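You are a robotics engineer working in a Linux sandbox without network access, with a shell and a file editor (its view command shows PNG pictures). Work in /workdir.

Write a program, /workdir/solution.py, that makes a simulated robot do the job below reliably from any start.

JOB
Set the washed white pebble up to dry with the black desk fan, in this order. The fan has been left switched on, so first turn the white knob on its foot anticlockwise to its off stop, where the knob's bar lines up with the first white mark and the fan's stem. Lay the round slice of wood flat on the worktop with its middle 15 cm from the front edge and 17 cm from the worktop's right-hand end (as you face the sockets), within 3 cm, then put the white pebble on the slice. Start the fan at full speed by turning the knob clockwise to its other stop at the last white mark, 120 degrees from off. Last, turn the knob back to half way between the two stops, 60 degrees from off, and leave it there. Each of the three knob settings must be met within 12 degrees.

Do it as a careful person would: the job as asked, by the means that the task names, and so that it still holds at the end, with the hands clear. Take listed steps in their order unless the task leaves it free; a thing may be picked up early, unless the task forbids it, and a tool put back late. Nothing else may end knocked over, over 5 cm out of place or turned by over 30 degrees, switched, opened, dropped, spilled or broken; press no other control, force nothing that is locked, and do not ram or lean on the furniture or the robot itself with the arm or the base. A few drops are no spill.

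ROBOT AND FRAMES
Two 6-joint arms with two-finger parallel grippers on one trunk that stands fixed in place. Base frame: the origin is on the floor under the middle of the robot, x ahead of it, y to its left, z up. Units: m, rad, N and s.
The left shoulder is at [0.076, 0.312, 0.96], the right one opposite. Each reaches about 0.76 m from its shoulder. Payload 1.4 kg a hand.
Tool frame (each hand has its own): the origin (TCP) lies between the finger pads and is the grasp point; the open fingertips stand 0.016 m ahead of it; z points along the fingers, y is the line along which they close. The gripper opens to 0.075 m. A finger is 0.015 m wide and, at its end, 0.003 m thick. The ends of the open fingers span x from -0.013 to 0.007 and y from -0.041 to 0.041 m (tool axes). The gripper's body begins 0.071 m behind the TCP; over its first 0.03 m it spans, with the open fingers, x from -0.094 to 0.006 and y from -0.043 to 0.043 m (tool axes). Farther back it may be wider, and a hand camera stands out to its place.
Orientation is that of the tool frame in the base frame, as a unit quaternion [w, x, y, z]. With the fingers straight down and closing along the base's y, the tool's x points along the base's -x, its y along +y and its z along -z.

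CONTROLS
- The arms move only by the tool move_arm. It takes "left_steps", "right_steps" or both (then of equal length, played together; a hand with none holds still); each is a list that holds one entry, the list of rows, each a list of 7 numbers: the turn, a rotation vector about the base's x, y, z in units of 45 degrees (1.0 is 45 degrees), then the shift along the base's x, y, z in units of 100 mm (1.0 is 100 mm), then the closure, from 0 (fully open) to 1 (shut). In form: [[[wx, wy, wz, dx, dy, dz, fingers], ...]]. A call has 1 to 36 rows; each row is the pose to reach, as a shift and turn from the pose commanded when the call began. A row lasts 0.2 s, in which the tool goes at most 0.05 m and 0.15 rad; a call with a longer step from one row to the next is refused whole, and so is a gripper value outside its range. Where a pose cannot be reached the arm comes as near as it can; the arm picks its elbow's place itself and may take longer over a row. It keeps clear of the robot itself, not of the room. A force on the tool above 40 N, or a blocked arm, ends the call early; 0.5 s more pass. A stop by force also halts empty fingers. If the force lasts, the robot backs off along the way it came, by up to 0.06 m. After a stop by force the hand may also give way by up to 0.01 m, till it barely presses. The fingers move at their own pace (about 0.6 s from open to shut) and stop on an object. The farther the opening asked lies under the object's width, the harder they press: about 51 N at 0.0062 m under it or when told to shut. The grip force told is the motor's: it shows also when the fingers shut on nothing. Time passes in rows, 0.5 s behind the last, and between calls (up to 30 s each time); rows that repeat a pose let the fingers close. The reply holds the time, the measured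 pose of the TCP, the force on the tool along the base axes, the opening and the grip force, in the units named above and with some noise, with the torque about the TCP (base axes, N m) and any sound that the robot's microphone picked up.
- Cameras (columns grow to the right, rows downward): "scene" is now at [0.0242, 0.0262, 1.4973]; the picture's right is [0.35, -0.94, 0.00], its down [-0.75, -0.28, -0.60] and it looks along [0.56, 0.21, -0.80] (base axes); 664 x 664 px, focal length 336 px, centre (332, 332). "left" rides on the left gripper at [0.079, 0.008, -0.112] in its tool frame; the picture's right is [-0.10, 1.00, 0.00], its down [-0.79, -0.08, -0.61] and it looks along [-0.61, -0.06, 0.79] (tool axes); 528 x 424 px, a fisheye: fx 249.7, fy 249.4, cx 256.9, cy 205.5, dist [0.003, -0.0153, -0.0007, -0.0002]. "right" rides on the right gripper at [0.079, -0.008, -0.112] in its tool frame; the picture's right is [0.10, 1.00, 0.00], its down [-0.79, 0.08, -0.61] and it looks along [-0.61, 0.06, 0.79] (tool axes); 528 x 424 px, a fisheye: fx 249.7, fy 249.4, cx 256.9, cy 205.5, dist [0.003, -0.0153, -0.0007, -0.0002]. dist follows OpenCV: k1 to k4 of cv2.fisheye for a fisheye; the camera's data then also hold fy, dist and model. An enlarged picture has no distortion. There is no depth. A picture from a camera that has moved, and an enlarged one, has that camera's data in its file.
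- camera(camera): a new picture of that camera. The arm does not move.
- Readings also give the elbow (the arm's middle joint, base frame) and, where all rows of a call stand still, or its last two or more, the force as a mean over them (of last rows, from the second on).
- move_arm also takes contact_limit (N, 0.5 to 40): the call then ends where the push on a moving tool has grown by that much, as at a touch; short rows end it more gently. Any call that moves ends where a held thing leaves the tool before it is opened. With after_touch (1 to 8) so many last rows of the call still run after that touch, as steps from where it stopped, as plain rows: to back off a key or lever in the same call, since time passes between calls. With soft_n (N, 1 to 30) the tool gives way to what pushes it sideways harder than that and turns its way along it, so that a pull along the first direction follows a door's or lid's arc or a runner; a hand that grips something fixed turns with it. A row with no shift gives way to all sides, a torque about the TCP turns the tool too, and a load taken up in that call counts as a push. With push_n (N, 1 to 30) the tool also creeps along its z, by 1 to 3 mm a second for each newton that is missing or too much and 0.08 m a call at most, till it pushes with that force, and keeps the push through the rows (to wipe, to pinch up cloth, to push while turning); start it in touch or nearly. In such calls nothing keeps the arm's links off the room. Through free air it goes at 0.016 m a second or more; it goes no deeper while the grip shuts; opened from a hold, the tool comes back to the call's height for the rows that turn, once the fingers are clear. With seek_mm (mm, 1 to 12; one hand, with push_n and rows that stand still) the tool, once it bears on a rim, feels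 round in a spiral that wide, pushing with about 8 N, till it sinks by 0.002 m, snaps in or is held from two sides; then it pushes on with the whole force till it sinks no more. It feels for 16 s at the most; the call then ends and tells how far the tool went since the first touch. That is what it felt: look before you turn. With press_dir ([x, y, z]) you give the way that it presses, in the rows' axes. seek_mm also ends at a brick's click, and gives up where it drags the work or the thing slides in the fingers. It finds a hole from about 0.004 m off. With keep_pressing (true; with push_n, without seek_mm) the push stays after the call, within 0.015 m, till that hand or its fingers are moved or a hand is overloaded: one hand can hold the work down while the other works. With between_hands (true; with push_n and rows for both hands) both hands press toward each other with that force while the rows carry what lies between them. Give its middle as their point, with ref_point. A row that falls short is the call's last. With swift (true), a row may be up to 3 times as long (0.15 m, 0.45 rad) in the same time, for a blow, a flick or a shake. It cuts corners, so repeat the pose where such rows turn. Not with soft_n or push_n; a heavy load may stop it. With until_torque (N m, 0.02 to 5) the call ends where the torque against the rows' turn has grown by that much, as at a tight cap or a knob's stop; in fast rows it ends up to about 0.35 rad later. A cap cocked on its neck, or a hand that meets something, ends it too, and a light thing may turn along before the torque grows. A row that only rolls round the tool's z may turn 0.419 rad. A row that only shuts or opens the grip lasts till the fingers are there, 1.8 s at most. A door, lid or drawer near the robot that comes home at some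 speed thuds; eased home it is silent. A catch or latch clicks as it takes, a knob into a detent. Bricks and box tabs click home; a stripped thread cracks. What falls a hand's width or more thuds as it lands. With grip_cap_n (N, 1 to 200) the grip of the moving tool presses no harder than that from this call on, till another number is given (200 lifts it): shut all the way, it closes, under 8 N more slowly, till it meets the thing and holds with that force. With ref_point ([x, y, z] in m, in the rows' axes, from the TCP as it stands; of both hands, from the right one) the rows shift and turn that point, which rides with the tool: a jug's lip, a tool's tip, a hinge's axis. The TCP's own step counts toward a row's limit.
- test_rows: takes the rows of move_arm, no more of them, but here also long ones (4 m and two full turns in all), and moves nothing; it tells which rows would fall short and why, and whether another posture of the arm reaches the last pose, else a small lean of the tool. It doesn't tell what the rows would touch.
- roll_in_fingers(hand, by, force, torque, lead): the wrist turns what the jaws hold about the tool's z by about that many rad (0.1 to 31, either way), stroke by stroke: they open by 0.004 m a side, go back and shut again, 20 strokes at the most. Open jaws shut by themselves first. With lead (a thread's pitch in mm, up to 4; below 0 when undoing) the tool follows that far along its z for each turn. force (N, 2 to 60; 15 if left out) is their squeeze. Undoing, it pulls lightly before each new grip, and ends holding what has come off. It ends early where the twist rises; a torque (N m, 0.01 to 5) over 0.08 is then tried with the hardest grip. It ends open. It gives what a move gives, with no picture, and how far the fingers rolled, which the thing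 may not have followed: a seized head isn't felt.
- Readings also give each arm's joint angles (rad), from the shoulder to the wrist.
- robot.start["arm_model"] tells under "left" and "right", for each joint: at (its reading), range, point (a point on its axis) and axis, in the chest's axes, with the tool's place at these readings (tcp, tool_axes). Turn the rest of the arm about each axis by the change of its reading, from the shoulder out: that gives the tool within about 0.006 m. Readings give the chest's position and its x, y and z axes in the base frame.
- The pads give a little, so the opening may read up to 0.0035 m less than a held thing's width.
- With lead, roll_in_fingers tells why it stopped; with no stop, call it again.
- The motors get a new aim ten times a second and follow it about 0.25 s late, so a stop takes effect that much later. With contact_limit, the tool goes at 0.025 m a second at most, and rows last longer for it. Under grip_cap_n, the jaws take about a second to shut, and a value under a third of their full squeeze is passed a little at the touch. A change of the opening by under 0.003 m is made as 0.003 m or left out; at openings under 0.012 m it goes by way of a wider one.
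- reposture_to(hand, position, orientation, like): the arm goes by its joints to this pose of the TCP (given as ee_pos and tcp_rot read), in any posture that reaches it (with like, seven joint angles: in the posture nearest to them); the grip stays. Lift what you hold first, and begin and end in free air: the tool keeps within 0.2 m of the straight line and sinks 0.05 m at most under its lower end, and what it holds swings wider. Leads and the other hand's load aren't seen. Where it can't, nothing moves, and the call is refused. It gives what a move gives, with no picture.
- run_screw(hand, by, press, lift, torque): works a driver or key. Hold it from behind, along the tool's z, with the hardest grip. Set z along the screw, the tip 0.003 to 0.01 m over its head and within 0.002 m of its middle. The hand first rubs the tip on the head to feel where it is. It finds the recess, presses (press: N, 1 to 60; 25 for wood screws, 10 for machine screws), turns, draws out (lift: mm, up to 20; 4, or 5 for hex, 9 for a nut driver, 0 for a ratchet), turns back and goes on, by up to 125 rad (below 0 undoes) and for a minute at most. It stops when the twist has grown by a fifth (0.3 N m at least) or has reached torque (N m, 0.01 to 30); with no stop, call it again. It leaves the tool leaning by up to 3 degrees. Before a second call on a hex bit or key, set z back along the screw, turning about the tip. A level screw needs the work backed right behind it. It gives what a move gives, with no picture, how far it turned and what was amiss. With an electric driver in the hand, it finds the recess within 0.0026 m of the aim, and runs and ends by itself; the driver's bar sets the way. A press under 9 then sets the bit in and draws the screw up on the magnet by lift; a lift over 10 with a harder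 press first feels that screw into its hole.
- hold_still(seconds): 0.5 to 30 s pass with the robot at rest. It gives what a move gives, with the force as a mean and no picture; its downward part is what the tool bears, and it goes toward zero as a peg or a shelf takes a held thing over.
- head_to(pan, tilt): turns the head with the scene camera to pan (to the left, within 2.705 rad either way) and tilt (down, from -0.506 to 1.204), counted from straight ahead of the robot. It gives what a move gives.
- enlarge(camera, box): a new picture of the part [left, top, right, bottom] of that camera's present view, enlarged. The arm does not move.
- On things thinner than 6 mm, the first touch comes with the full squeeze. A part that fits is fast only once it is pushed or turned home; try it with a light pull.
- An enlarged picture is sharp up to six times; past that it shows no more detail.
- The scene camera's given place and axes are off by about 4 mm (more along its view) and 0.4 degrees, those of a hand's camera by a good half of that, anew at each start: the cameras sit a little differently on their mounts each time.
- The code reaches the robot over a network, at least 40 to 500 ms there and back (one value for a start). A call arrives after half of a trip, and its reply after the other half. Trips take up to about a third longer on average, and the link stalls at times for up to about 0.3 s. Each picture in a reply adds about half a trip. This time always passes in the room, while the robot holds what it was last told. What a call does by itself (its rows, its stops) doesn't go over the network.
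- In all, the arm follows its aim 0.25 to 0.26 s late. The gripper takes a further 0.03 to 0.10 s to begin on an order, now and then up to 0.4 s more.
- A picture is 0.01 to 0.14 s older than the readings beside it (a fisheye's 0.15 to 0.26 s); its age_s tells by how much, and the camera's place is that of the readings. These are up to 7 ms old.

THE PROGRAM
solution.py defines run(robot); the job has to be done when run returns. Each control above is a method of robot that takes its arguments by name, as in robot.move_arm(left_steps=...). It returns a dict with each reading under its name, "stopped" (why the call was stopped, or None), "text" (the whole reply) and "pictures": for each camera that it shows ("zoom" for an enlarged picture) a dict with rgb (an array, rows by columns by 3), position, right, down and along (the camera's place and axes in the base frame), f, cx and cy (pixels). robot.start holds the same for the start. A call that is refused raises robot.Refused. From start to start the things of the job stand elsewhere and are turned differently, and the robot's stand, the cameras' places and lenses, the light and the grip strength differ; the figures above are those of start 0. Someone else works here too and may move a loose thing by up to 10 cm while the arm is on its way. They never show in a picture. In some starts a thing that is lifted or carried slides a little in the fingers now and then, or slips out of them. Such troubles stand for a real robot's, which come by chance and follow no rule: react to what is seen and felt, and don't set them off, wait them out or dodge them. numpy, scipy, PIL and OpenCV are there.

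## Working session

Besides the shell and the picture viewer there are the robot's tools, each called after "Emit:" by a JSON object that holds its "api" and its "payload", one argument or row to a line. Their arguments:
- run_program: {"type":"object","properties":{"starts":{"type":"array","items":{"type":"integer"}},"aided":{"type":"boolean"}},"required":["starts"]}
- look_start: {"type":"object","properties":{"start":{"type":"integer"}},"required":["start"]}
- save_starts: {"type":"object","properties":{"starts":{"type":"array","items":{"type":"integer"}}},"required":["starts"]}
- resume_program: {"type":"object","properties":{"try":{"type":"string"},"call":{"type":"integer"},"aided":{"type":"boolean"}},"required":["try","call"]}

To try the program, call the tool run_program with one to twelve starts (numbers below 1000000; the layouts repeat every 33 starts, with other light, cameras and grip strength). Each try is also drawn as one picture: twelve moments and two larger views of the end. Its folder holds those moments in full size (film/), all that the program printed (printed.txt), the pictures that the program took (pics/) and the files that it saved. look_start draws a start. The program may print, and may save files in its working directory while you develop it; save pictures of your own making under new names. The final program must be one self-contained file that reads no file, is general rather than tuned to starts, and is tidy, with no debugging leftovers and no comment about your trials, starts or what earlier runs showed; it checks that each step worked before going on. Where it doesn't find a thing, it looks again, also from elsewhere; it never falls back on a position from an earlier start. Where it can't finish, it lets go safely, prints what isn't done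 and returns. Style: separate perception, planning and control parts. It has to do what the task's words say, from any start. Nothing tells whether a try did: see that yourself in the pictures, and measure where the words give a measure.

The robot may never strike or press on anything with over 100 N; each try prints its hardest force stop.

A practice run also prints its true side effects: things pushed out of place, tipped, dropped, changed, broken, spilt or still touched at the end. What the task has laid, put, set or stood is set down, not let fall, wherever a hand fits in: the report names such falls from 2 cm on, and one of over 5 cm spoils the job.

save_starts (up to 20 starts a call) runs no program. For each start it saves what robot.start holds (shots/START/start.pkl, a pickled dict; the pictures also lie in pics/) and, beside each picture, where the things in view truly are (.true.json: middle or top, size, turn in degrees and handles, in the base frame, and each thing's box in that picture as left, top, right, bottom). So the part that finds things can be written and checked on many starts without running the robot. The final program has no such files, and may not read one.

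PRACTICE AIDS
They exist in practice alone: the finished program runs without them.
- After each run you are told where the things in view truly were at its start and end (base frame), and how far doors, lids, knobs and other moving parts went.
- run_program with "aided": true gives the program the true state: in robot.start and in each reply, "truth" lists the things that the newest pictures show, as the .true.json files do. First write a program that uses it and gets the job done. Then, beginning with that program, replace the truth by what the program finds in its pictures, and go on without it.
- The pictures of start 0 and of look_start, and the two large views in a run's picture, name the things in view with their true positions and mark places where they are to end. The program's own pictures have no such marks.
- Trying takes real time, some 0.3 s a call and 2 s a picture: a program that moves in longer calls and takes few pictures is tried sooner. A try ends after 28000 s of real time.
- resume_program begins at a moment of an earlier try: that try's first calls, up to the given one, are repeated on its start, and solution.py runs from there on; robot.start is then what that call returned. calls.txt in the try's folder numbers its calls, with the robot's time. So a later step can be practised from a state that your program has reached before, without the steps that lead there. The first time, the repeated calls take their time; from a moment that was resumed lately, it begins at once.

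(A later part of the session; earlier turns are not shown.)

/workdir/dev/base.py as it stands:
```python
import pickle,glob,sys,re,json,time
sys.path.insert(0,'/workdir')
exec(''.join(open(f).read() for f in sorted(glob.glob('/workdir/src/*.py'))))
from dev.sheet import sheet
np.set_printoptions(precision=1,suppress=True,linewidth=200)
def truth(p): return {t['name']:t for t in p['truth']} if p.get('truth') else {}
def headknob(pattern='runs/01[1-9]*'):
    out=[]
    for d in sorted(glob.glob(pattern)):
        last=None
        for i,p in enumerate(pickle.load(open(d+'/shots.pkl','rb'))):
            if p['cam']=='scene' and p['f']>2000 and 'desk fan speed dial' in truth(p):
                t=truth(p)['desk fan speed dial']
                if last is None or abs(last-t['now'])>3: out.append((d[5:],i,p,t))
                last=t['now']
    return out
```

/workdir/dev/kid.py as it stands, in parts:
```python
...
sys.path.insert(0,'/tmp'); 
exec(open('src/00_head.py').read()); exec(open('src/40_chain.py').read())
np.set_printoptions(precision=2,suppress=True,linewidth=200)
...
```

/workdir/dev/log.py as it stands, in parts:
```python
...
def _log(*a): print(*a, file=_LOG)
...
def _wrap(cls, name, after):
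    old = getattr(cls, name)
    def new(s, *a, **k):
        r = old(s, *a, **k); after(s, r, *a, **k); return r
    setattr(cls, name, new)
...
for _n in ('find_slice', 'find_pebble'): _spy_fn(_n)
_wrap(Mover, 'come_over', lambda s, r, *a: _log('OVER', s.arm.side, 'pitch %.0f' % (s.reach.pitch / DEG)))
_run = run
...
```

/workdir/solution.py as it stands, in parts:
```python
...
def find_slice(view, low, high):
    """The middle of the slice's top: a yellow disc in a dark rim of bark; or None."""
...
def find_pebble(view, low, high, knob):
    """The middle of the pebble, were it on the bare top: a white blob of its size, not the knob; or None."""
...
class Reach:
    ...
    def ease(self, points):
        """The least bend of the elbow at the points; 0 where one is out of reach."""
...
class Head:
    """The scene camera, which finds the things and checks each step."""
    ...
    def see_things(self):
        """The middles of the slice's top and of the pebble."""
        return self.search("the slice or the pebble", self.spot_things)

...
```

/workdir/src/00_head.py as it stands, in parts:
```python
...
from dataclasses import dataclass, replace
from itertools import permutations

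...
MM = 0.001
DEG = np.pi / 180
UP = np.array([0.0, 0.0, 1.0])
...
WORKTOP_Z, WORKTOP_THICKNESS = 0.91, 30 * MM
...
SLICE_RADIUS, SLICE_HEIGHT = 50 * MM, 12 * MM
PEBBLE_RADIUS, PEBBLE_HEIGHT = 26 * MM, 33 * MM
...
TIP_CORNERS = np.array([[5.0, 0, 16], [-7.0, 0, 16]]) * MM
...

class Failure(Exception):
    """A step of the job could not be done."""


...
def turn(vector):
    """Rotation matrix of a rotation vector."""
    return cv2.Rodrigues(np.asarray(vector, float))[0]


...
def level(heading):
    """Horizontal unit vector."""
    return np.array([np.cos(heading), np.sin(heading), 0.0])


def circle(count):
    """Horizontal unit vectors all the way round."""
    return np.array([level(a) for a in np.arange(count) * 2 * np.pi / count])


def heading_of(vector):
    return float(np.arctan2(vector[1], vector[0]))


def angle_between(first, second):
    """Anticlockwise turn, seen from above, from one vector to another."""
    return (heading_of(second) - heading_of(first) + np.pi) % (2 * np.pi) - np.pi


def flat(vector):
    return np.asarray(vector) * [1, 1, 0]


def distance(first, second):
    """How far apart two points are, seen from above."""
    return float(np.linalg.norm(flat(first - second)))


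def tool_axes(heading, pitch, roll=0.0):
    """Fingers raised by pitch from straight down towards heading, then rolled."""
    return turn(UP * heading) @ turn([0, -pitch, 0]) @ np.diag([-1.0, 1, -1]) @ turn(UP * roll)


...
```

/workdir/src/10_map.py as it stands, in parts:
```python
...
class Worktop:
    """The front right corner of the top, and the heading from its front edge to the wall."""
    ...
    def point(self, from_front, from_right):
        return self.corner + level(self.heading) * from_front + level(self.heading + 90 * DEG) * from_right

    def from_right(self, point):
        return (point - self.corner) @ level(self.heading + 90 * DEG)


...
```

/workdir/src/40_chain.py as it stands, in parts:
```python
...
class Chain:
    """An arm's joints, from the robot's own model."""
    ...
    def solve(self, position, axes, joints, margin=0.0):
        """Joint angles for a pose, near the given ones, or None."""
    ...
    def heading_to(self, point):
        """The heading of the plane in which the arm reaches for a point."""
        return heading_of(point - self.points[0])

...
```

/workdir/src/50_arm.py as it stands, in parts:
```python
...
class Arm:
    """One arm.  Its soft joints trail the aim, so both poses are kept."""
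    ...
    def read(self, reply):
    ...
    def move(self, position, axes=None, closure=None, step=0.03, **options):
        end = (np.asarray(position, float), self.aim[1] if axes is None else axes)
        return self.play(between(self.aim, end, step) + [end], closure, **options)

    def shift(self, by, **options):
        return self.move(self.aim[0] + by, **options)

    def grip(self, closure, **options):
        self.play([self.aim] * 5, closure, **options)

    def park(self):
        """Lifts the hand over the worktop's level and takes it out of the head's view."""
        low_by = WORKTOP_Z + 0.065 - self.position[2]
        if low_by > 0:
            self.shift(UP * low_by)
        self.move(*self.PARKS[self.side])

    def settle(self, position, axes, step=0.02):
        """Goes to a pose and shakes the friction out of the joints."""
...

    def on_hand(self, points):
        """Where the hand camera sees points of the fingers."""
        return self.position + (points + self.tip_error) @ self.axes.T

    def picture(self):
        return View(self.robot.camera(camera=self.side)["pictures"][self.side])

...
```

View /workdir/view/a.jpg

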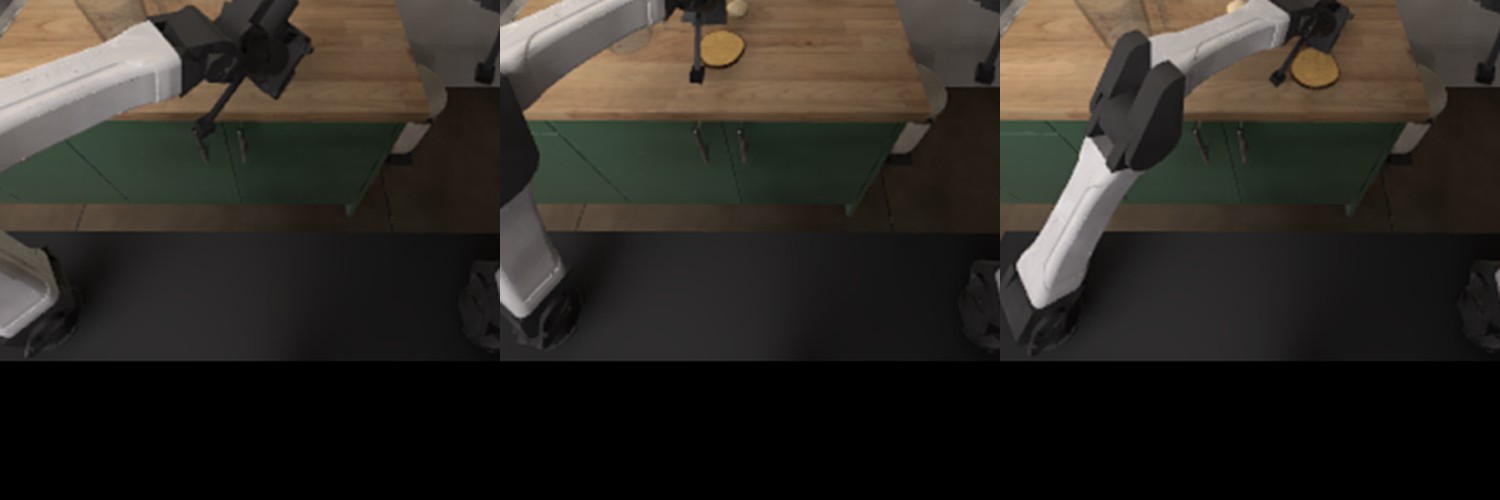

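```bash
cd /workdir && python - <<'E'
p='src/10_map.py'; s=open(p).read()
s=s.replace('''    def from_right(self, point):
        return (point - self.corner) @ level(self.heading + 90 * DEG)
''','''    def measure(self, points):
        """How far points lie from the front edge and from the right-hand end, and their height."""
        return ((points - self.corner) @ turn(UP * self.heading)).T
''')
open(p,'w').write(s)
p='src/00_head.py'; s=open(p).read()
s=s.replace('''

class Failure''','''# One side of the open hand: fingertip, finger, heel, wrist, body and camera.
HAND_OUTLINE = np.array([[5, 41, 16], [-13, 41, 16], [-20, 60, -55], [-94, 43, -45], [-94, 43, -100],
                         [-80, 35, -220], [6, 43, -100], [9, 60, -60], [5, 41, 16], [6, 20, -100],
                         [103, 20, -128]]) * MM


class Failure''',1)
open(p,'w').write(s)
E
cat > src/44_reach.py <<'E'
def tips_at(place, height, axes):
    """The pose with the fingertips' lowest edge at a height over a place of the worktop."""
    return flat(place) + UP * (WORKTOP_Z + height) - axes @ TIP_CORNERS[0], axes


@dataclass
class Shove:
    """One straight push of the slice, nested between the open fingertips."""
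    chain: Chain
    axes: np.ndarray
    nested: np.ndarray
    travel: np.ndarray

    def tips(self, middle, gap=0.0):
        """Where the fingertips are when they are a gap short of a slice at that place."""
        return middle + self.nested + level(heading_of(self.nested)) * gap


@dataclass
class Carry:
    """The arm that carries the pebble, with the hand's axes where it is taken and set down."""
    chain: Chain
    axes: np.ndarray
    end_axes: np.ndarray


class Planner:
    """Chooses the arm and the hand's slant for work on the worktop, with the jaws level.

    Glass is hard to see, so the hand keeps to the bare stretch before the fan
    and to the strip along the front edge.
    """

    PITCHES = np.array([37, 42, 46, 49]) * DEG
    BARE_WIDTH, BARE_STRIP = 0.51, 0.10
    FAN_BEHIND_KNOB, FAN_RADIUS = 0.11, 0.16
    EASY_BEND = 0.5
    NESTED_AHEAD, NESTED_BEHIND, RUN_UP = 38 * MM, 38 * MM, 20 * MM
    HAND = np.vstack([np.linspace(HAND_OUTLINE[:-1], HAND_OUTLINE[1:], 6).reshape(-1, 3) * (1, side, 1)
                      for side in (1, -1)])

    def __init__(self, chains, worktop, knob):
        self.chains, self.worktop = chains, worktop
        self.fan = knob + level(worktop.heading) * self.FAN_BEHIND_KNOB

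    def gate(self, chain):
        """The pose over the front edge by which a hand comes and goes."""
        place = self.worktop.point(0.0, self.BARE_WIDTH / 2)
        return tips_at(place, 0.1, tool_axes(chain.heading_to(place), self.PITCHES[0]))

    def room(self, place, axes, pebble=None):
        """How far the hand, with its tips on a place, stays from what it must not touch."""
        points = tips_at(place, 0.0, axes)[0] + self.HAND @ axes.T
        from_front, from_right, height = self.worktop.measure(points)
        gaps = [np.maximum(self.BARE_STRIP - from_front, self.BARE_WIDTH - from_right),
                np.linalg.norm(flat(points - self.fan), axis=1) - self.FAN_RADIUS]
        if pebble is not None:
            gaps.append(np.maximum(np.linalg.norm(flat(points - pebble), axis=1) - PEBBLE_RADIUS - 8 * MM,
                                   height - PEBBLE_HEIGHT - 4 * MM))
        return np.min(gaps)

    def bend(self, chain, place, axes):
        """The elbow's bend with the tips just over a place; 0 when that is out of reach."""
        joints = np.array([chain.heading_to(place), 0.7, 1.0, 0.9, 1.57, 0.0])
        joints = chain.solve(*tips_at(place, 45 * MM, axes), joints)
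        return 0.0 if joints is None else joints[2]

    def path_is_free(self, start, end, pebble):
        middles = np.linspace(start, end, 12)
        from_front, from_right, _ = self.worktop.measure(middles[[0, -1]])
        apart = np.linalg.norm(flat(middles - pebble), axis=1)
        return (min(from_front[1], from_right[1]) > min(1.2 * SLICE_RADIUS, from_front[0])
                and apart.min() >= min(SLICE_RADIUS + PEBBLE_RADIUS + 6 * MM, apart[0]))

    def straight_shove(self, start, end, pebble):
        """A way to push the slice ahead of the fingers, or draw it behind them, from start to end."""
        if not self.path_is_free(start, end, pebble):
            return None
        for skew in np.array([0, 15, -15, 28, -28]) * DEG:
            forward = heading_of(end - start) + skew
            for pitch in self.PITCHES[:3]:
                for heading, depth in ((forward + np.pi, self.NESTED_BEHIND), (forward, self.NESTED_AHEAD)):
                    shove = Shove(None, tool_axes(heading, pitch), -level(forward) * depth, flat(end - start))
                    places = np.linspace(shove.tips(start, self.RUN_UP), shove.tips(end), 10)
                    if min(self.room(place, shove.axes, pebble) for place in places) < 0:
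                        continue
                    for chain in self.chains:
                        if all(abs(angle_between(place - chain.points[0], level(heading))) < 55 * DEG
                               and self.bend(chain, place, shove.axes) > self.EASY_BEND for place in places[[0, -1]]):
                            return replace(shove, chain=chain)
        return None

    def shove(self, start, goal, pebble):
        """The push that takes the slice to the goal, or the first of two that do."""
        direct = self.straight_shove(start, goal, pebble)
        if direct:
            return direct
        turns = [start + way * length for way in circle(24) for length in (0.05, 0.09, 0.13, 0.17, 0.21)]
        for turning in sorted(turns, key=lambda point: distance(start, point) + distance(point, goal)):
            first = self.straight_shove(start, turning, pebble)
            if first and self.straight_shove(turning, goal, pebble):
                return first
        raise Failure("there is no way to push the slice to its place")

    def carry(self, start, end):
        """The arm and slant that take the pebble with most room and ease."""
        best, best_merit = None, -np.inf
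        for chain, pitch in product(self.chains, self.PITCHES):
            end_axes = tool_axes(chain.heading_to(end), pitch)
            end_bend = self.bend(chain, end, end_axes)
            for skew in np.arange(-50, 51, 10) * DEG:
                axes = tool_axes(chain.heading_to(start) + skew, pitch)
                room, bend = self.room(start, axes), min(end_bend, self.bend(chain, start, axes))
                merit = min(room / (20 * MM), 1) + 3 * min(bend, self.EASY_BEND) - pitch - 0.3 * abs(skew)
                if bend > 0 and room > -10 * MM and merit > best_merit:
                    best, best_merit = Carry(chain, axes, end_axes), merit
        if best is None:
            raise Failure("neither hand can get at the pebble")
        return best


E
sed -i 's/from itertools import permutations/from itertools import permutations, product/' src/00_head.py
cat > dev/t6.py <<'E'
exec(open('dev/base.py').read())
rng=np.random.default_rng(int(sys.argv[1]) if len(sys.argv)>1 else 0); JIT=len(sys.argv)>1
for i in range(33):
    T={t['name']:t for t in json.load(open(f'shots/{i}/pics/000_scene.true.json'))['things']}
    s=pickle.load(open(f'shots/{i}/start.pkl','rb'))
    K=np.array(T['desk fan speed dial']['pivot']); W=Worktop(K+(-0.365,-0.17,-0.036),0.); G=W.point(.15,.17); o=[]
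    C=[Chain(s,k) for k in ('left','right')]; P=Planner(C,W,K); t=time.time()
    w,p=(np.array(T[n]['centre']) for n in ('wood plaque','white quartz pebble')); p0=p
    if JIT:
        while True:
            w2=w+level(rng.uniform(0,7))*rng.uniform(.04,.1); p2=p+level(rng.uniform(0,7))*rng.uniform(.04,.1)
            if distance(w2,p)>.085 and distance(p2,w)>.085 and W.measure(w2)[0]>.05 and (w2-K)[1]<.31 and distance(p2,K+(.07,0,0))>.14 and distance(p2,K+(.055,.45,0))>.16: break
        w,p0=w2,p2
    o.append(str(((w-K)[:2]/MM).astype(int)))
    try:
        for _ in range(4):
            sh=P.shove(w,G,p); h=heading_of(sh.axes[:,2])
            o.append('%s %s h%.0f p%.0f d%.0f L%.0f'%('lr'[sh.chain is C[1]],'push' if level(h)@sh.travel>0 else 'pull',h/DEG,np.arccos(-sh.axes[2,2])/DEG,heading_of(sh.travel)/DEG,np.linalg.norm(sh.travel)/MM))
            w=w+sh.travel
            if distance(w,G)<.005: break
    except Failure as f: o.append('FAIL')
    o.append('%.1fs'%(time.time()-t)); t=time.time(); o.append('| '+str(((p0-K)[:2]/MM).astype(int)))
    try:
        c=P.carry(p0,G); o.append('%s h%.0f p%.0f room %.0f bend %.2f'%('lr'[c.chain is C[1]],heading_of(c.axes[:,2])/DEG,np.arccos(-c.axes[2,2])/DEG,P.room(p0,c.axes)/MM,P.bend(c.chain,p0,c.axes)))
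    except Failure: o.append('FAIL')
    print(i,*o,'%.1fs'%(time.time()-t))
E
python dev/t6.py
```

```text
0 [-245  169] l push h-65 p37 d-80 L172 0.1s | [-99 199] l h-9 p37 room 70 bend 1.34 1.0s
1 [-219  244] l pull h17 p42 d-135 L50 l push h-64 p37 d-79 L213 1.2s | [-106  216] l h-21 p42 room 44 bend 0.96 0.7s
2 [-217  228] l push h-32 p37 d-60 L90 r pull h46 p46 d-106 L156 1.7s | [-108  225] l h-21 p42 room 37 bend 1.01 0.7s
3 [-262  258] r pull h72 p42 d-80 L262 0.0s | [-109  197] r h33 p37 room 83 bend 0.64 0.3s
4 [-306  192] l push h-65 p37 d-65 L212 0.0s | [-121  173] l h-26 p42 room 75 bend 0.92 0.6s
5 [-253  261] l push h-32 p37 d-60 L90 l push h-64 p42 d-92 L183 0.7s | [-129  208] l h-14 p37 room 62 bend 1.47 0.5s
6 [-195  166] r pull h55 p46 d-97 L167 0.2s | [-88 213] l h-21 p42 room 48 bend 0.75 1.4s
7 [-247  115] l push h-74 p42 d-74 L120 0.0s | [-112  189] l h-24 p42 room 64 bend 0.91 1.3s
8 [-275  172] l push h-70 p42 d-70 L182 0.0s | [-128  156] l h-28 p42 room 88 bend 0.90 1.0s
9 [-224  178] r pull h78 p46 d-87 L178 0.1s | [-92 185] l h-24 p42 room 69 bend 0.65 0.9s
10 [-295  253] l push h-57 p37 d-72 L265 0.1s | [-97 227] l h-12 p37 room 44 bend 1.31 0.7s
11 [-292  143] l push h-62 p37 d-62 L162 0.0s | [-92 205] l h-22 p42 room 53 bend 0.76 0.8s
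12 [-269   89] l push h-58 p37 d-58 L105 0.0s | [-110  151] l h-27 p42 room 73 bend 0.68 0.9s
13 [-271  172] l push h-72 p37 d-72 L182 0.0s | [-127  244] l h-10 p37 room 28 bend 1.50 0.5s
14 [-243  163] l push h-65 p37 d-80 L165 0.0s | [-114  161] l h-19 p37 room 66 bend 1.30 0.6s
15 [-258  248] l push h-47 p37 d-75 L50 l push h-66 p37 d-81 L202 0.2s | [-85 199] l h-19 p37 room 62 bend 1.07 0.5s
16 [-278  223] l push h-59 p37 d-74 L233 0.0s | [-122  167] l h-24 p37 room 78 bend 1.24 0.4s
17 [-168  273] l pull h17 p46 d-135 L130 l push h-61 p37 d-76 L187 0.7s | [-112  150] l h-20 p37 room 60 bend 1.27 0.5s
18 [-267   77] l push h-55 p37 d-55 L93 0.0s | [-128  194] l h-15 p37 room 76 bend 1.12 0.6s
19 [-313  267] l push h-55 p37 d-70 L284 0.0s | [-120  165] l h-24 p37 room 76 bend 1.23 0.4s
20 [-260   87] l push h-62 p37 d-62 L98 0.0s | [-101  203] l h-22 p42 room 54 bend 0.86 0.7s
21 [-279  141] l push h-65 p37 d-65 L155 0.0s | [-92 211] l h-21 p42 room 49 bend 0.79 0.8s
22 [-244  153] l push h-64 p37 d-79 L156 0.0s | [-124  173] l h-26 p42 room 74 bend 0.95 0.6s
23 [-210  212] l push h-47 p37 d-75 L50 r pull h69 p46 d-96 L165 1.1s | [-93 182] l h-24 p42 room 71 bend 0.64 0.8s
24 [-259  153] l push h-74 p37 d-74 L159 0.0s | [-117  164] l h-24 p37 room 73 bend 1.20 0.4s
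25 [-285  160] l push h-66 p37 d-66 L175 0.0s | [-101  223] l h-17 p37 room 44 bend 1.25 0.8s
26 [-247  143] l push h-77 p42 d-77 L147 0.0s | [-108  193] l h-24 p42 room 61 bend 0.89 0.7s
27 [-235   78] l push h-76 p37 d-76 L81 0.0s | [-108  218] l h-13 p37 room 53 bend 1.37 0.6s
28 [-233  257] l pull h32 p46 d-120 L50 r pull h86 p46 d-79 L218 0.7s | [-101  196] l h-20 p37 room 68 bend 1.19 0.6s
29 [-201  152] r pull h70 p37 d-95 L153 0.0s | [-90 153] r h28 p37 room 36 bend 0.72 0.5s
30 [-243  266] l push h-32 p42 d-60 L130 r pull h61 p46 d-104 L158 0.6s | [-126  238] l h-16 p37 room 30 bend 1.42 0.7s
31 [-236  144] l push h-67 p37 d-82 L146 0.0s | [-92 188] l h-16 p37 room 59 bend 1.21 0.6s
32 [-248  164] l push h-64 p37 d-79 L167 0.0s | [-84 182] l h-26 p37 room 54 bend 0.80 0.6s
```

```bash
cd /workdir && python dev/t6.py 1 > /tmp/a1.txt & cd /workdir && python dev/t6.py 2 > /tmp/a2.txt; wait; cat /tmp/a1.txt /tmp/a2.txt | grep -E "FAIL|room -|bend 0\.[234]|L[0-9]+ [lr] .*L[0-9]+ [lr]| [0-9]{2,}\.[0-9]s" | cut -c1-220
```

```text
3 [-224  309] FAIL 1.6s | [-101  252] r h37 p46 room 38 bend 0.75 0.7s
5 [-177  297] FAIL 1.5s | [-174  173] l h-20 p37 room 91 bend 1.64 0.5s
7 [-160   88] r pull h58 p46 d-122 L104 0.0s | [-45 178] FAIL 1.3s
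12 [-269   -6] r push h6 p37 d6 L55 0.0s | [-29 106] FAIL 1.3s
19 [-237  309] FAIL 1.7s | [-57 107] l h-27 p49 room 20 bend 1.07 0.9s
23 [-254  291] FAIL 2.1s | [-39 246] l h-17 p49 room 19 bend 0.74 1.2s
2 [-271  274] l push h-50 p46 d-78 L280 0.0s | [-22 221] FAIL 1.3s
3 [-228  289] FAIL 1.6s | [-95 288] r h39 p49 room 6 bend 0.52 0.7s
23 [-195  160] r pull h68 p46 d-97 L161 0.1s | [-21 224] FAIL 1.4s
30 [-202  294] FAIL 1.3s | [-52 262] l h8 p37 room 21 bend 0.85 0.8s
```

```bash
cd /workdir && cat > src/70_mover.py <<'E'
class Mover:
    """Pushes the slice and carries the pebble.  Each try ends with the arm parked."""

    HOVER, CARRY = 60 * MM, 30 * MM
    UNMOVED = 30 * MM

    def __init__(self, arms, head):
        self.arms, self.head = arms, head
        self.planner = Planner([arm.chain for arm in arms], head.worktop, head.knob.foot)
        self.arm = None

    def come_over(self, plan, place):
        """Brings the open hand over a place, and gives what its camera sees."""
        self.arm = next(arm for arm in self.arms if arm.chain is plan.chain)
        self.arm.move(*self.planner.gate(plan.chain), closure=0.0)
        self.arm.settle(*tips_at(place, self.HOVER, plan.axes), step=0.03)
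        return self.arm.picture()

    def leave(self):
        """Lifts the hand straight off its work and parks the arm."""
        arm = self.arm
        arm.move(*tips_at(arm.tips(), self.HOVER, arm.aim[1]), step=0.015)
        arm.move(*self.planner.gate(arm.chain))
        arm.park()

    def touch_down(self, place, depth):
        """Lowers the fingertips onto the worktop, aiming a depth below it."""
        arm, axes = self.arm, self.arm.aim[1]
        arm.settle(*tips_at(place, self.HOVER - 15 * MM, axes))
        arm.move(tips_at(place, -depth, axes)[0] + flat(arm.aim[0] - arm.position), step=0.012)

    def push_slice(self, wood, pebble):
        """Pushes the slice to its place, or part of the way."""
        plan = self.planner.shove(wood, self.head.goal, pebble)
        view = self.come_over(plan, wood - level(heading_of(plan.axes[:, 2])) * 40 * MM)
        seen = find_slice(view, wood - 0.12, wood + 0.12)
        if seen is not None and distance(seen, wood) < self.UNMOVED:
            arm, end = self.arm, plan.tips(seen + plan.travel)
            self.touch_down(plan.tips(seen, self.planner.RUN_UP), 20 * MM)
            arm.picture()
            arm.aim = (flat(arm.aim[0]) + UP * (arm.position[2] - 15 * MM), arm.aim[1])
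            for _ in range(4):
                left = flat(end - arm.tips())
                if np.linalg.norm(left) < 3 * MM or not arm.shift(left, step=0.012):
                    break
            arm.picture()
            arm.move(arm.position + plan.tips(0, 10 * MM) - plan.tips(0) + UP * 10 * MM, step=0.008)
        self.leave()

    def carry_pebble(self, pebble, to):
        """Takes the pebble up and sets it down on a point."""
        plan = self.planner.carry(pebble, to)
        view = self.come_over(plan, pebble)
        seen = find_pebble(view, pebble - 0.12, pebble + 0.12, self.head.knob.foot)
        if seen is not None and distance(seen, pebble) < self.UNMOVED:
            arm = self.arm
            ahead = flat(plan.axes @ TIP_CORNERS[0]) - level(heading_of(plan.axes[:, 2])) * 3 * MM
            self.touch_down(seen + ahead, 8 * MM)
            arm.picture()
            arm.grip(1.0)
            floor = arm.position[2]
            arm.move(flat(arm.aim[0]) + UP * (floor + self.CARRY + 12 * MM), step=0.012)
            arm.move(flat(to) + UP * arm.aim[0][2], plan.end_axes, step=0.02)
            arm.settle(flat(to) + UP * (floor + self.CARRY), plan.end_axes)
            arm.picture()
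            arm.move(flat(arm.aim[0]) + UP * (floor + to[2] - WORKTOP_Z - 8 * MM), step=0.006)
            arm.picture()
            arm.grip(0.0)
        self.leave()


E
python - <<'E'
p='/workdir/src/50_arm.py'; s=open(p).read()
s=s.replace('''    def on_hand(self''','''    def tips(self):
        return self.position + self.axes @ TIP_CORNERS[0]

    def on_hand(self''')
open(p,'w').write(s)
p='/workdir/dev/log.py'; s=open(p).read()
s=s.replace('''_wrap(Mover, 'come_over', lambda s, r, *a: _log('OVER', s.arm.side, 'pitch %.0f' % (s.reach.pitch / DEG)))''',
'''_wrap(Mover, 'come_over', lambda s, r, p, *a: _log('OVER', s.arm.side, 'h %.0f pitch %.0f' % (heading_of(p.axes[:, 2]) / DEG, np.arccos(-p.axes[2, 2]) / DEG), *(['push' if p.nested @ p.axes[:, 2] < 0 else 'pull', p.travel / MM] if isinstance(p, Shove) else [])))''')
open(p,'w').write(s)
E
cat > dev/e7.py <<'E'
def run(robot):
    arms=[Arm(robot,'left'),Arm(robot,'right')]
    for a in arms: a.park()
    H=Head(robot); M=Mover(arms,H)
    for _ in range(7):
        w,p=H.see_things()
        if distance(w,p)<0.03: break
        if distance(w,H.goal)>0.015: M.push_slice(w,p)
        else: M.carry_pebble(p,w)
E
cat src/*.py dev/e7.py dev/log.py > solution.py
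```

```text
(no output)
```

Emit:
{"api": "run_program", "payload": {
  "starts": [0,1,3,17],
  "aided": true
}}

```text
start 0: the program ran to its end; ended at 243 s after 110 calls; force stops 6, the hardest at 40 N; side effects: none; picture: runs/017_start0/film.png
truly, at the start (base frame, m): desk fan speed dial middle [0.663, 0.02, 0.957], turned to 85.0 degrees (shut 0.0, open 120.0); wood plaque middle [0.418, 0.189, 0.916], turned 130.0 degrees; spot before the fan top [0.448, 0.02, 0.91], turned 0.0 degrees; white quartz pebble middle [0.564, 0.219, 0.926], turned 96.0 degrees; measuring jug middle [0.478, 0.46, 0.982], turned -90.0 degrees; kettle switch middle [0.621, 0.423, 0.948], turned to 0.0 degrees (shut 0.0, open 14.0)
truly, at the end (base frame, m): desk fan speed dial middle [0.663, 0.02, 0.957], turned to 85.0 degrees (shut 0.0, open 120.0); wood plaque middle [0.443, 0.123, 0.916], turned 140.0 degrees; spot before the fan top [0.448, 0.02, 0.91], turned 0.0 degrees; white quartz pebble middle [0.564, 0.219, 0.926], turned 96.0 degrees; measuring jug middle [0.478, 0.46, 0.982], turned -90.0 degrees; kettle switch middle [0.621, 0.423, 0.948], turned to 0.0 degrees (shut 0.0, open 14.0)
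truly, parts that move: desk fan speed dial turns from 0 (shut) to 120 (open) degrees: 85 at the start, 85 to 85 on the way, 85 at the end; kettle switch turns from 0 (shut) to 14 (open) degrees: 0 at the start, 0 to 0 on the way, 0 at the end; desk fan vanes turns from 0 (shut) to 180 (open) degrees: 55.8 at the start, 55.8 to 55.8 on the way, 55.8 at the end; kettle lid turns from 0 (shut) to 82 (open) degrees: -0 at the start, -0 to -0 on the way, -0 at the end; right cupboard door turns from 0 (shut) to 94 (open) degrees: 0 at the start, 0 to 0 on the way, 0 at the end; fan socket switch turns from -7 (shut) to 7 (open) degrees: 7 at the start, 7 to 7 on the way, 7 at the end

start 1: the program ran to its end; ended at 234 s after 104 calls; force stops 6, the hardest at 40 N; side effects: none; picture: runs/017_start1/film.png
truly, at the start (base frame, m): desk fan speed dial middle [0.713, -0.13, 0.957], turned to 85.0 degrees (shut 0.0, open 120.0); wood plaque middle [0.493, 0.114, 0.916], turned -169.0 degrees; spot before the fan top [0.498, -0.13, 0.91], turned 0.0 degrees; white quartz pebble middle [0.606, 0.086, 0.926], turned -21.0 degrees; measuring jug middle [0.528, 0.31, 0.982], turned -90.0 degrees; kettle switch middle [0.671, 0.273, 0.948], turned to 0.0 degrees (shut 0.0, open 14.0); left cupboard door middle [0.397, 0.311, 0.51], turned to 0.0 degrees (shut 0.0, open 94.0); right cupboard door middle [0.397, -0.082, 0.51], turned to 0.0 degrees (shut 0.0, open 94.0)
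truly, at the end (base frame, m): desk fan speed dial middle [0.713, -0.13, 0.957], turned to 85.0 degrees (shut 0.0, open 120.0); wood plaque middle [0.447, 0.074, 0.916], turned -169.0 degrees; spot before the fan top [0.498, -0.13, 0.91], turned 0.0 degrees; white quartz pebble middle [0.606, 0.086, 0.926], turned -21.0 degrees; measuring jug middle [0.528, 0.31, 0.982], turned -90.0 degrees; desk fan vanes middle [0.741, -0.13, 1.175], turned to 55.8 degrees (shut 0.0, open 180.0); desk fan middle [0.783, -0.13, 1.109], turned -90.0 degrees
truly, parts that move: desk fan speed dial turns from 0 (shut) to 120 (open) degrees: 85 at the start, 85 to 85 on the way, 85 at the end; kettle switch turns from 0 (shut) to 14 (open) degrees: 0 at the start, 0 to 0 on the way, 0 at the end; left cupboard door turns from 0 (shut) to 94 (open) degrees: 0 at the start, 0 to 0 on the way, 0 at the end; right cupboard door turns from 0 (shut) to 94 (open) degrees: 0 at the start, 0 to 0 on the way, 0 at the end; desk fan vanes turns from 0 (shut) to 180 (open) degrees: 55.8 at the start, 55.8 to 55.8 on the way, 55.8 at the end; kettle lid turns from 0 (shut) to 82 (open) degrees: -0 at the start, -0 to -0 on the way, -0 at the end; kettle socket switch turns from -7 (shut) to 7 (open) degrees: 7 at the start, 7 to 7 on the way, 7 at the end

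start 3: the program ran to its end; ended at 212 s after 103 calls; force stops 6, the hardest at 40 N; side effects: none; picture: runs/017_start3/film.png
truly, at the start (base frame, m): desk fan speed dial middle [0.663, -0.18, 0.957], turned to 85.0 degrees (shut 0.0, open 120.0); wood plaque middle [0.401, 0.078, 0.916], turned 48.0 degrees; spot before the fan top [0.448, -0.18, 0.91], turned 0.0 degrees; white quartz pebble middle [0.553, 0.017, 0.926], turned -123.0 degrees; measuring jug middle [0.478, 0.26, 0.982], turned -90.0 degrees; desk fan middle [0.733, -0.18, 1.109], turned -90.0 degrees
truly, at the end (base frame, m): desk fan speed dial middle [0.663, -0.18, 0.957], turned to 85.0 degrees (shut 0.0, open 120.0); wood plaque middle [0.446, -0.199, 0.916], turned 46.0 degrees; spot before the fan top [0.448, -0.18, 0.91], turned 0.0 degrees; white quartz pebble middle [0.553, 0.017, 0.926], turned -123.0 degrees; measuring jug middle [0.478, 0.26, 0.982], turned -90.0 degrees; desk fan vanes middle [0.691, -0.18, 1.175], turned to 55.8 degrees (shut 0.0, open 180.0); desk fan middle [0.733, -0.18, 1.109], turned -90.0 degrees; kettle switch middle [0.621, 0.223, 0.948], turned to 0.0 degrees (shut 0.0, open 14.0)
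truly, parts that move: desk fan speed dial turns from 0 (shut) to 120 (open) degrees: 85 at the start, 85 to 85 on the way, 85 at the end; kettle switch turns from 0 (shut) to 14 (open) degrees: 0 at the start, 0 to 0 on the way, 0 at the end; desk fan vanes turns from 0 (shut) to 180 (open) degrees: 55.8 at the start, 55.8 to 55.8 on the way, 55.8 at the end; kettle lid turns from 0 (shut) to 82 (open) degrees: -0 at the start, -0 to -0 on the way, -0 at the end; left cupboard door turns from 0 (shut) to 94 (open) degrees: 0 at the start, 0 to 0 on the way, 0 at the end; right cupboard door turns from 0 (shut) to 94 (open) degrees: 0 at the start, 0 to 0 on the way, 0 at the end

start 17: the program ran to its end; ended at 154 s after 77 calls; force stops 2, the hardest at 43 N; side effects: none; picture: runs/017_start17/film.png
truly, at the start (base frame, m): desk fan speed dial middle [0.663, -0.03, 0.957], turned to 85.0 degrees (shut 0.0, open 120.0); wood plaque middle [0.495, 0.243, 0.916], turned -178.0 degrees; spot before the fan top [0.448, -0.03, 0.91], turned 0.0 degrees; white quartz pebble middle [0.55, 0.12, 0.926], turned 1.0 degrees; measuring jug middle [0.478, 0.41, 0.982], turned -90.0 degrees; kettle switch middle [0.621, 0.373, 0.948], turned to 0.0 degrees (shut 0.0, open 14.0); desk fan middle [0.733, -0.03, 1.109], turned -90.0 degrees
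truly, at the end (base frame, m): desk fan speed dial middle [0.663, -0.03, 0.957], turned to 85.0 degrees (shut 0.0, open 120.0); wood plaque middle [0.443, -0.033, 0.916], turned 173.0 degrees; spot before the fan top [0.448, -0.03, 0.91], turned 0.0 degrees; white quartz pebble middle [0.435, -0.019, 0.938], turned -22.0 degrees; measuring jug middle [0.478, 0.41, 0.982], turned -90.0 degrees; kettle switch middle [0.621, 0.373, 0.948], turned to 0.0 degrees (shut 0.0, open 14.0); desk fan vanes middle [0.691, -0.03, 1.175], turned to 55.8 degrees (shut 0.0, open 180.0); desk fan middle [0.733, -0.03, 1.109], turned -90.0 degrees
truly, parts that move: desk fan speed dial turns from 0 (shut) to 120 (open) degrees: 85 at the start, 85 to 85 on the way, 85 at the end; kettle switch turns from 0 (shut) to 14 (open) degrees: 0 at the start, 0 to 0 on the way, 0 at the end; desk fan vanes turns from 0 (shut) to 180 (open) degrees: 55.8 at the start, 55.8 to 55.8 on the way, 55.8 at the end; kettle lid turns from 0 (shut) to 82 (open) degrees: -0 at the start, -0 to -0 on the way, -0 at the end; kettle socket switch turns from -7 (shut) to 7 (open) degrees: 7 at the start, 7 to 7 on the way, 7 at the end; right cupboard door turns from 0 (shut) to 94 (open) degrees: 0 at the start, 0 to 0 on the way, 0 at the end; fan socket switch turns from -7 (shut) to 7 (open) degrees: 7 at the start, 7 to 7 on the way, 7 at the end
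```

```bash
cd /workdir && f(){ grep -v "^SEE\|pic .* scene" $1 | sed 's/ dial 85.0//; s/ dq \[[^]]*\]//' | cut -c1-170; }; f runs/017_start0/log.txt | sed -n 4,34p; echo; f runs/017_start3/log.txt | sed -n 4,34p
```

```text
THINGS [419.7 191.2 922. ] [566.3 225.5 926.5] goal [447.5  23.1 910. ] true [418. 189. 916.] [564. 219. 926.]
  mv l [ 290.6  115.3 1022.7] lag [ 2.5 -3.6  3.1] F [-2.2  1.8 -1.8] gap 0.075
  mv l [391.6 226.9 986.3] lag [0.3 0.5 2.5] F [1.6 0.7 1.3] gap 0.075
  pic 4 camera left
OVER left h -53 pitch 37 push [  27.8 -168.    -0. ]
  mv l [381.9 232.2 972.9] lag [-0.6  0.3  0.6] F [-0.5  0.1 -0.9] gap 0.075
  mv l [402.7 230.1 934.9] lag [-22.2   2.4 -29.1] F [-1.8 -0.7  9.9] gap 0.075
  pic 5 camera left
  !! ['stopped in row 12 (left hand): the force on the tool passed its limit at 40 N (the readings are from after the stop); the commanded pose is now the measured one']
  mv l [420.5 119.  936.3] lag [0. 0. 0.] F [-0.1 -0.3  0.6] gap 0.075
  pic 6 camera left
  mv l [412.7 125.9 942.6] lag [1.7 1.  3.7] F [ 3.1 -1.6 -0.5] gap 0.075
  mv l [407.7 127.1 975.5] lag [ 4.8 -1.2  9.5] F [-0.6  1.1 -2.7] gap 0.075
  mv l [ 288.1  110.6 1022.4] lag [5.  1.1 3.4] F [-0.7  0.7 -3. ] gap 0.075
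  mv l [ 256.7  470.3 1045.7] lag [ 3.3 -0.3  4.3] F [-0.9 -1.1 -3. ] gap 0.075
THINGS [470.2 197.6 922. ] [566.6 225.7 926.5] goal [447.5  23.1 910. ] true [469. 196. 916.] [564. 219. 926.]
  mv l [ 286.2  114.8 1020.3] lag [ 6.9 -3.1  5.5] F [-1.3  1.2 -1.8] gap 0.075
  mv l [421.9 184.2 984. ] lag [4.4 0.4 3.5] F [-0.1 -1.2 -1. ] gap 0.075
  mv l [423.9 184.3 985. ] lag [4.7 0.3 3.4] F [ 2.6 -2.7  1.9] gap 0.075
  mv l [425.4 184.6 983.9] lag [4.5 0.  4.9] F [ 0.2 -0.7 -1.2] gap 0.075
  pic 8 camera left
OVER left h 17 pitch 37 pull [-35.4 -35.4   0. ]
  mv l [523.7 206.8 969.7] lag [3.4 0.2 5. ] F [-0.1 -0.4 -1. ] gap 0.075
  mv l [524.6 206.4 927.4] lag [  2.1   0.6 -21.6] F [-1.8  0.   9.7] gap 0.0747
  pic 9 camera left
  mv l [495.6 174.4 927.2] lag [-25.3  -7.7 -14.8] F [5.3 0.2 4. ] gap 0.075
  mv l [467.  160.1 927.8] lag [-25.4  -2.4 -15.4] F [ 5.3 -0.2  4.3] gap 0.075
  mv l [465.7 160.2 927.9] lag [-24.3   3.3 -15.5] F [ 3.9 -2.4  5. ] gap 0.075
  mv l [465.4 162.6 928.6] lag [-22.8   6.5 -16.2] F [ 5.1 -1.8  5.2] gap 0.075
  pic 10 camera left
  mv l [469.7 164.3 929.8] lag [5.3 1.2 8.8] F [-3.7  3.  -1.3] gap 0.075

THINGS [401.1  78.1 922. ] [554.7  18.5 926.5] goal [ 444.1 -182.9  910. ] true [401.  78. 916.] [553.  17. 926.]
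  mv r [ 290.1 -103.  1024.1] lag [-0.2  1.4  1.7] F [-2.  -1.5 -1.6] gap 0.0749
  mv r [385.   32.5 987.7] lag [1.1 1.  0.5] F [-3.  -2.2 -2.4] gap 0.0749
  pic 4 camera right
OVER right h 71 pitch 42 pull [  43.  -260.9   -0. ]
  mv r [419.5 118.8 968.7] lag [0.8 0.8 3.3] F [-1.3 -1.6 -1.6] gap 0.0749
  mv r [420.8 120.5 927.6] lag [ -0.3  -0.6 -22.4] F [1.4 0.8 8. ] gap 0.0749
  pic 5 camera right
  mv r [ 462.  -143.3  921.5] lag [ -6.1 -18.3  -8.9] F [1.1 4.4 2.5] gap 0.0749
  mv r [ 459.6 -164.3  921.9] lag [ -9.7 -16.   -9.3] F [3.6 2.  2.9] gap 0.0749
  mv r [ 458.8 -165.2  922.3] lag [-12.6 -12.6  -9.7] F [5.  0.6 4.6] gap 0.0749
  mv r [ 457.8 -164.1  922.6] lag [-14.7 -10.2 -10. ] F [5.4 0.4 3.8] gap 0.0749
  pic 6 camera right
  mv r [ 459.5 -155.5  926.9] lag [1.5 0.9 5.7] F [-5.4 -0.8 -0.8] gap 0.0749
  mv r [ 459.3 -155.4  971. ] lag [ 0.2  0.  14.2] F [ 0.3 -0.3 -1.2] gap 0.0749
  mv r [ 292.  -100.2 1019.9] lag [-2.1 -1.4  5.9] F [2.3 1.3 1.4] gap 0.0749
  mv r [ 447.3 -358.4 1108.8] lag [ 2.7 -1.6 11.2] F [-2.9 -1.3 -4. ] gap 0.0749
THINGS [ 445.6 -200.8  922. ] [554.7  18.4 926.5] goal [ 444.1 -182.9  910. ] true [ 446. -199.  916.] [553.  17. 926.]
  mv r [ 289.6 -103.7 1017.5] lag [0.3 2.1 8.3] F [-1.1 -0.2  0.4] gap 0.0749
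  mv r [ 423.7 -240.9  980.8] lag [1.2 0.4 7.5] F [-2.1  0.3 -1.1] gap 0.0749
  pic 8 camera right
OVER right h 62 pitch 37 push [ 0. 50.  0.]
  mv r [ 410.2 -269.   967.7] lag [ 1.4 -0.5  8.1] F [-3.   0.6 -1.4] gap 0.0749
  mv r [ 413.1 -268.8  922.1] lag [ -1.   -1.7 -16.3] F [-0.9 -2.9 12.9] gap 0.0749
  pic 9 camera right
  !! ['stopped in row 5 (right hand): the force on the tool passed its limit at 40 N (the readings are from after the stop); the commanded pose is now the measured one']
  mv r [ 411.6 -267.6  925.7] lag [0. 0. 0.] F [-0.1 -0.7  0.9] gap 0.0749
  pic 10 camera right
  mv r [ 406.1 -273.4  927.4] lag [ 0.8 -3.   8.3] F [-0.4  0.2 -1.4] gap 0.0749
  mv r [ 406.8 -271.9  979.1] lag [-1.  -1.4  7. ] F [-1.1 -0.3 -1.8] gap 0.0749
  mv r [ 289.8  -99.8 1018.6] lag [ 0.1 -1.8  7.2] F [ 0.3 -0.9 -2. ] gap 0.0749
```

```bash
cd /workdir && python - <<'E'
p='src/44_reach.py'; s=open(p).read()
a=s.index("    def straight_shove"); b=s.index("    def shove(self")
s=s[:a]+'''    def straight_shove(self, start, end, pebble):
        """A way to draw the slice behind the fingers from start to end, or None."""
        if not self.path_is_free(start, end, pebble):
            return None
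        for pitch, skew in product(self.PITCHES[:3], np.array([0, 15, -15, 28, -28]) * DEG):
            heading = heading_of(start - end) + skew
            shove = Shove(None, tool_axes(heading, pitch), level(heading) * self.NESTED, flat(end - start))
            places = np.linspace(shove.tips(start, self.RUN_UP), shove.tips(end), 10)
            if min(self.room(place, shove.axes, pebble) for place in places) > 0:
                for chain in self.chains:
                    if all(self.bend(chain, place, shove.axes) > self.EASY_BEND for place in places[[0, -1]]):
                        return replace(shove, chain=chain)
        return None

'''+s[b:]
s=s.replace("NESTED_AHEAD, NESTED_BEHIND, RUN_UP = 38 * MM, 38 * MM, 20 * MM","NESTED, RUN_UP = 42 * MM, 15 * MM")
s=s.replace("joints = chain.solve(*tips_at(place, 45 * MM, axes), joints)","joints = chain.solve(*tips_at(place, 45 * MM, axes), joints, 0.08)")
open(p,'w').write(s)
E
sed -i "s/'%s %s h%.0f p%.0f d%.0f L%.0f'%('lr'\[sh.chain is C\[1\]\],'push' if level(h)@sh.travel>0 else 'pull',h\/DEG/'%s D%.0f h%.0f p%.0f d%.0f L%.0f'%('lr'[sh.chain is C[1]],angle_between(w-sh.chain.points[0],level(h))\/DEG,h\/DEG/" dev/t6.py; python dev/t6.py | cut -d'|' -f1
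```

```text
0 [-245  169] l D79 h62 p37 d-90 L50 r D25 h76 p46 d-76 L123 3.4s 
1 [-219  244] l D70 h47 p42 d-105 L50 r D39 h80 p46 d-85 L197 3.0s 
2 [-217  228] l D70 h45 p42 d-120 L50 r D30 h71 p42 d-81 L187 5.3s 
3 [-262  258] r D24 h72 p37 d-80 L262 0.1s 
4 [-306  192] r D41 h87 p37 d-65 L212 0.2s 
5 [-253  261] FAIL 3.9s 
6 [-195  166] r D19 h55 p46 d-97 L167 0.3s 
7 [-247  115] r D56 h91 p37 d-74 L120 0.1s 
8 [-275  172] r D52 h95 p37 d-70 L182 0.1s 
9 [-224  178] r D26 h65 p42 d-87 L178 0.2s 
10 [-295  253] l D89 h75 p37 d-90 L50 r D27 h84 p46 d-68 L218 2.7s 
11 [-292  143] r D49 h90 p37 d-62 L162 0.1s 
12 [-269   89] r D60 h94 p37 d-58 L105 0.1s 
13 [-271  172] r D40 h93 p46 d-72 L182 0.3s 
14 [-243  163] r D35 h85 p46 d-80 L165 0.3s 
15 [-258  248] l D68 h47 p46 d-105 L50 r D39 h91 p42 d-74 L207 3.4s 
16 [-278  223] r D24 h78 p42 d-74 L233 0.2s 
17 [-168  273] l D24 h17 p46 d-135 L130 r D23 h76 p46 d-76 L187 1.9s 
18 [-267   77] r D55 h97 p46 d-55 L93 0.3s 
19 [-313  267] r D31 h90 p46 d-75 L50 r D41 h96 p42 d-69 L235 0.9s 
20 [-260   87] r D57 h90 p37 d-62 L98 0.1s 
21 [-279  141] r D47 h87 p37 d-65 L155 0.1s 
22 [-244  153] r D34 h73 p37 d-79 L156 0.1s 
23 [-210  212] l D58 h32 p37 d-120 L50 r D43 h82 p42 d-83 L170 4.1s 
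24 [-259  153] r D44 h91 p37 d-74 L159 0.1s 
25 [-285  160] r D49 h99 p37 d-66 L175 0.1s 
26 [-247  143] r D50 h88 p37 d-77 L147 0.1s 
27 [-235   78] r D46 h89 p37 d-76 L81 0.1s 
28 [-233  257] l D50 h32 p46 d-120 L50 r D22 h73 p42 d-79 L218 0.9s 
29 [-201  152] r D51 h85 p37 d-95 L153 0.0s 
30 [-243  266] l D35 h17 p37 d-135 L50 r D36 h90 p46 d-75 L239 1.0s 
31 [-236  144] r D22 h70 p42 d-82 L146 0.2s 
32 [-248  164] r D58 h101 p37 d-79 L167 0.0s 
```

```bash
cd /workdir && cat > dev/e8.py <<'E'
def run(robot):
    arms=[Arm(robot,'left'),Arm(robot,'right')]
    for a in arms: a.park()
    H=Head(robot); M=Mover(arms,H); arm=M.arm=arms[1]
    arm.move(*M.planner.gate(arm.chain),closure=0.0)
    P=H.goal+(-0.07,-0.08,0); h=arm.chain.heading_to(P)
    for pitch,press,phi,opt in ((49,12,0,{}),(49,12,35,{}),(49,4,0,{}),(44,8,0,{}),(37,0,0,{}),(42,5,0,dict(push_n=1,press_dir=[0,0,-1])),(37,12,70,{})):
        ax=tool_axes(h,pitch*DEG)
        arm.move(*tips_at(P,0.045,ax)); M.touch_down(P,20*MM)
        p0=arm.position.copy(); arm.aim=(flat(arm.aim[0])+UP*(p0[2]-press*MM),ax) if False else arm.aim
        arm.move(flat(arm.aim[0])+UP*(p0[2]-press*MM)); o=[]
        for k in range(4):
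            ok=arm.shift(level(h+phi*DEG)*0.03,step=0.008,**opt)
            o.append('%s F%.0f,%.0f'%(np.round((arm.position-p0)@turn(UP*h)/MM).astype(int),arm.force@level(h),arm.force[2]))
            if not ok: o.append('STOP'); break
        print(pitch,press,phi,bool(opt),'z',round(arm.tips()[2]/MM),*o)
        arm.move(arm.position+UP*0.045)
E
cat src/*.py dev/e8.py dev/log.py > solution.py
```

```text
(no output)
```

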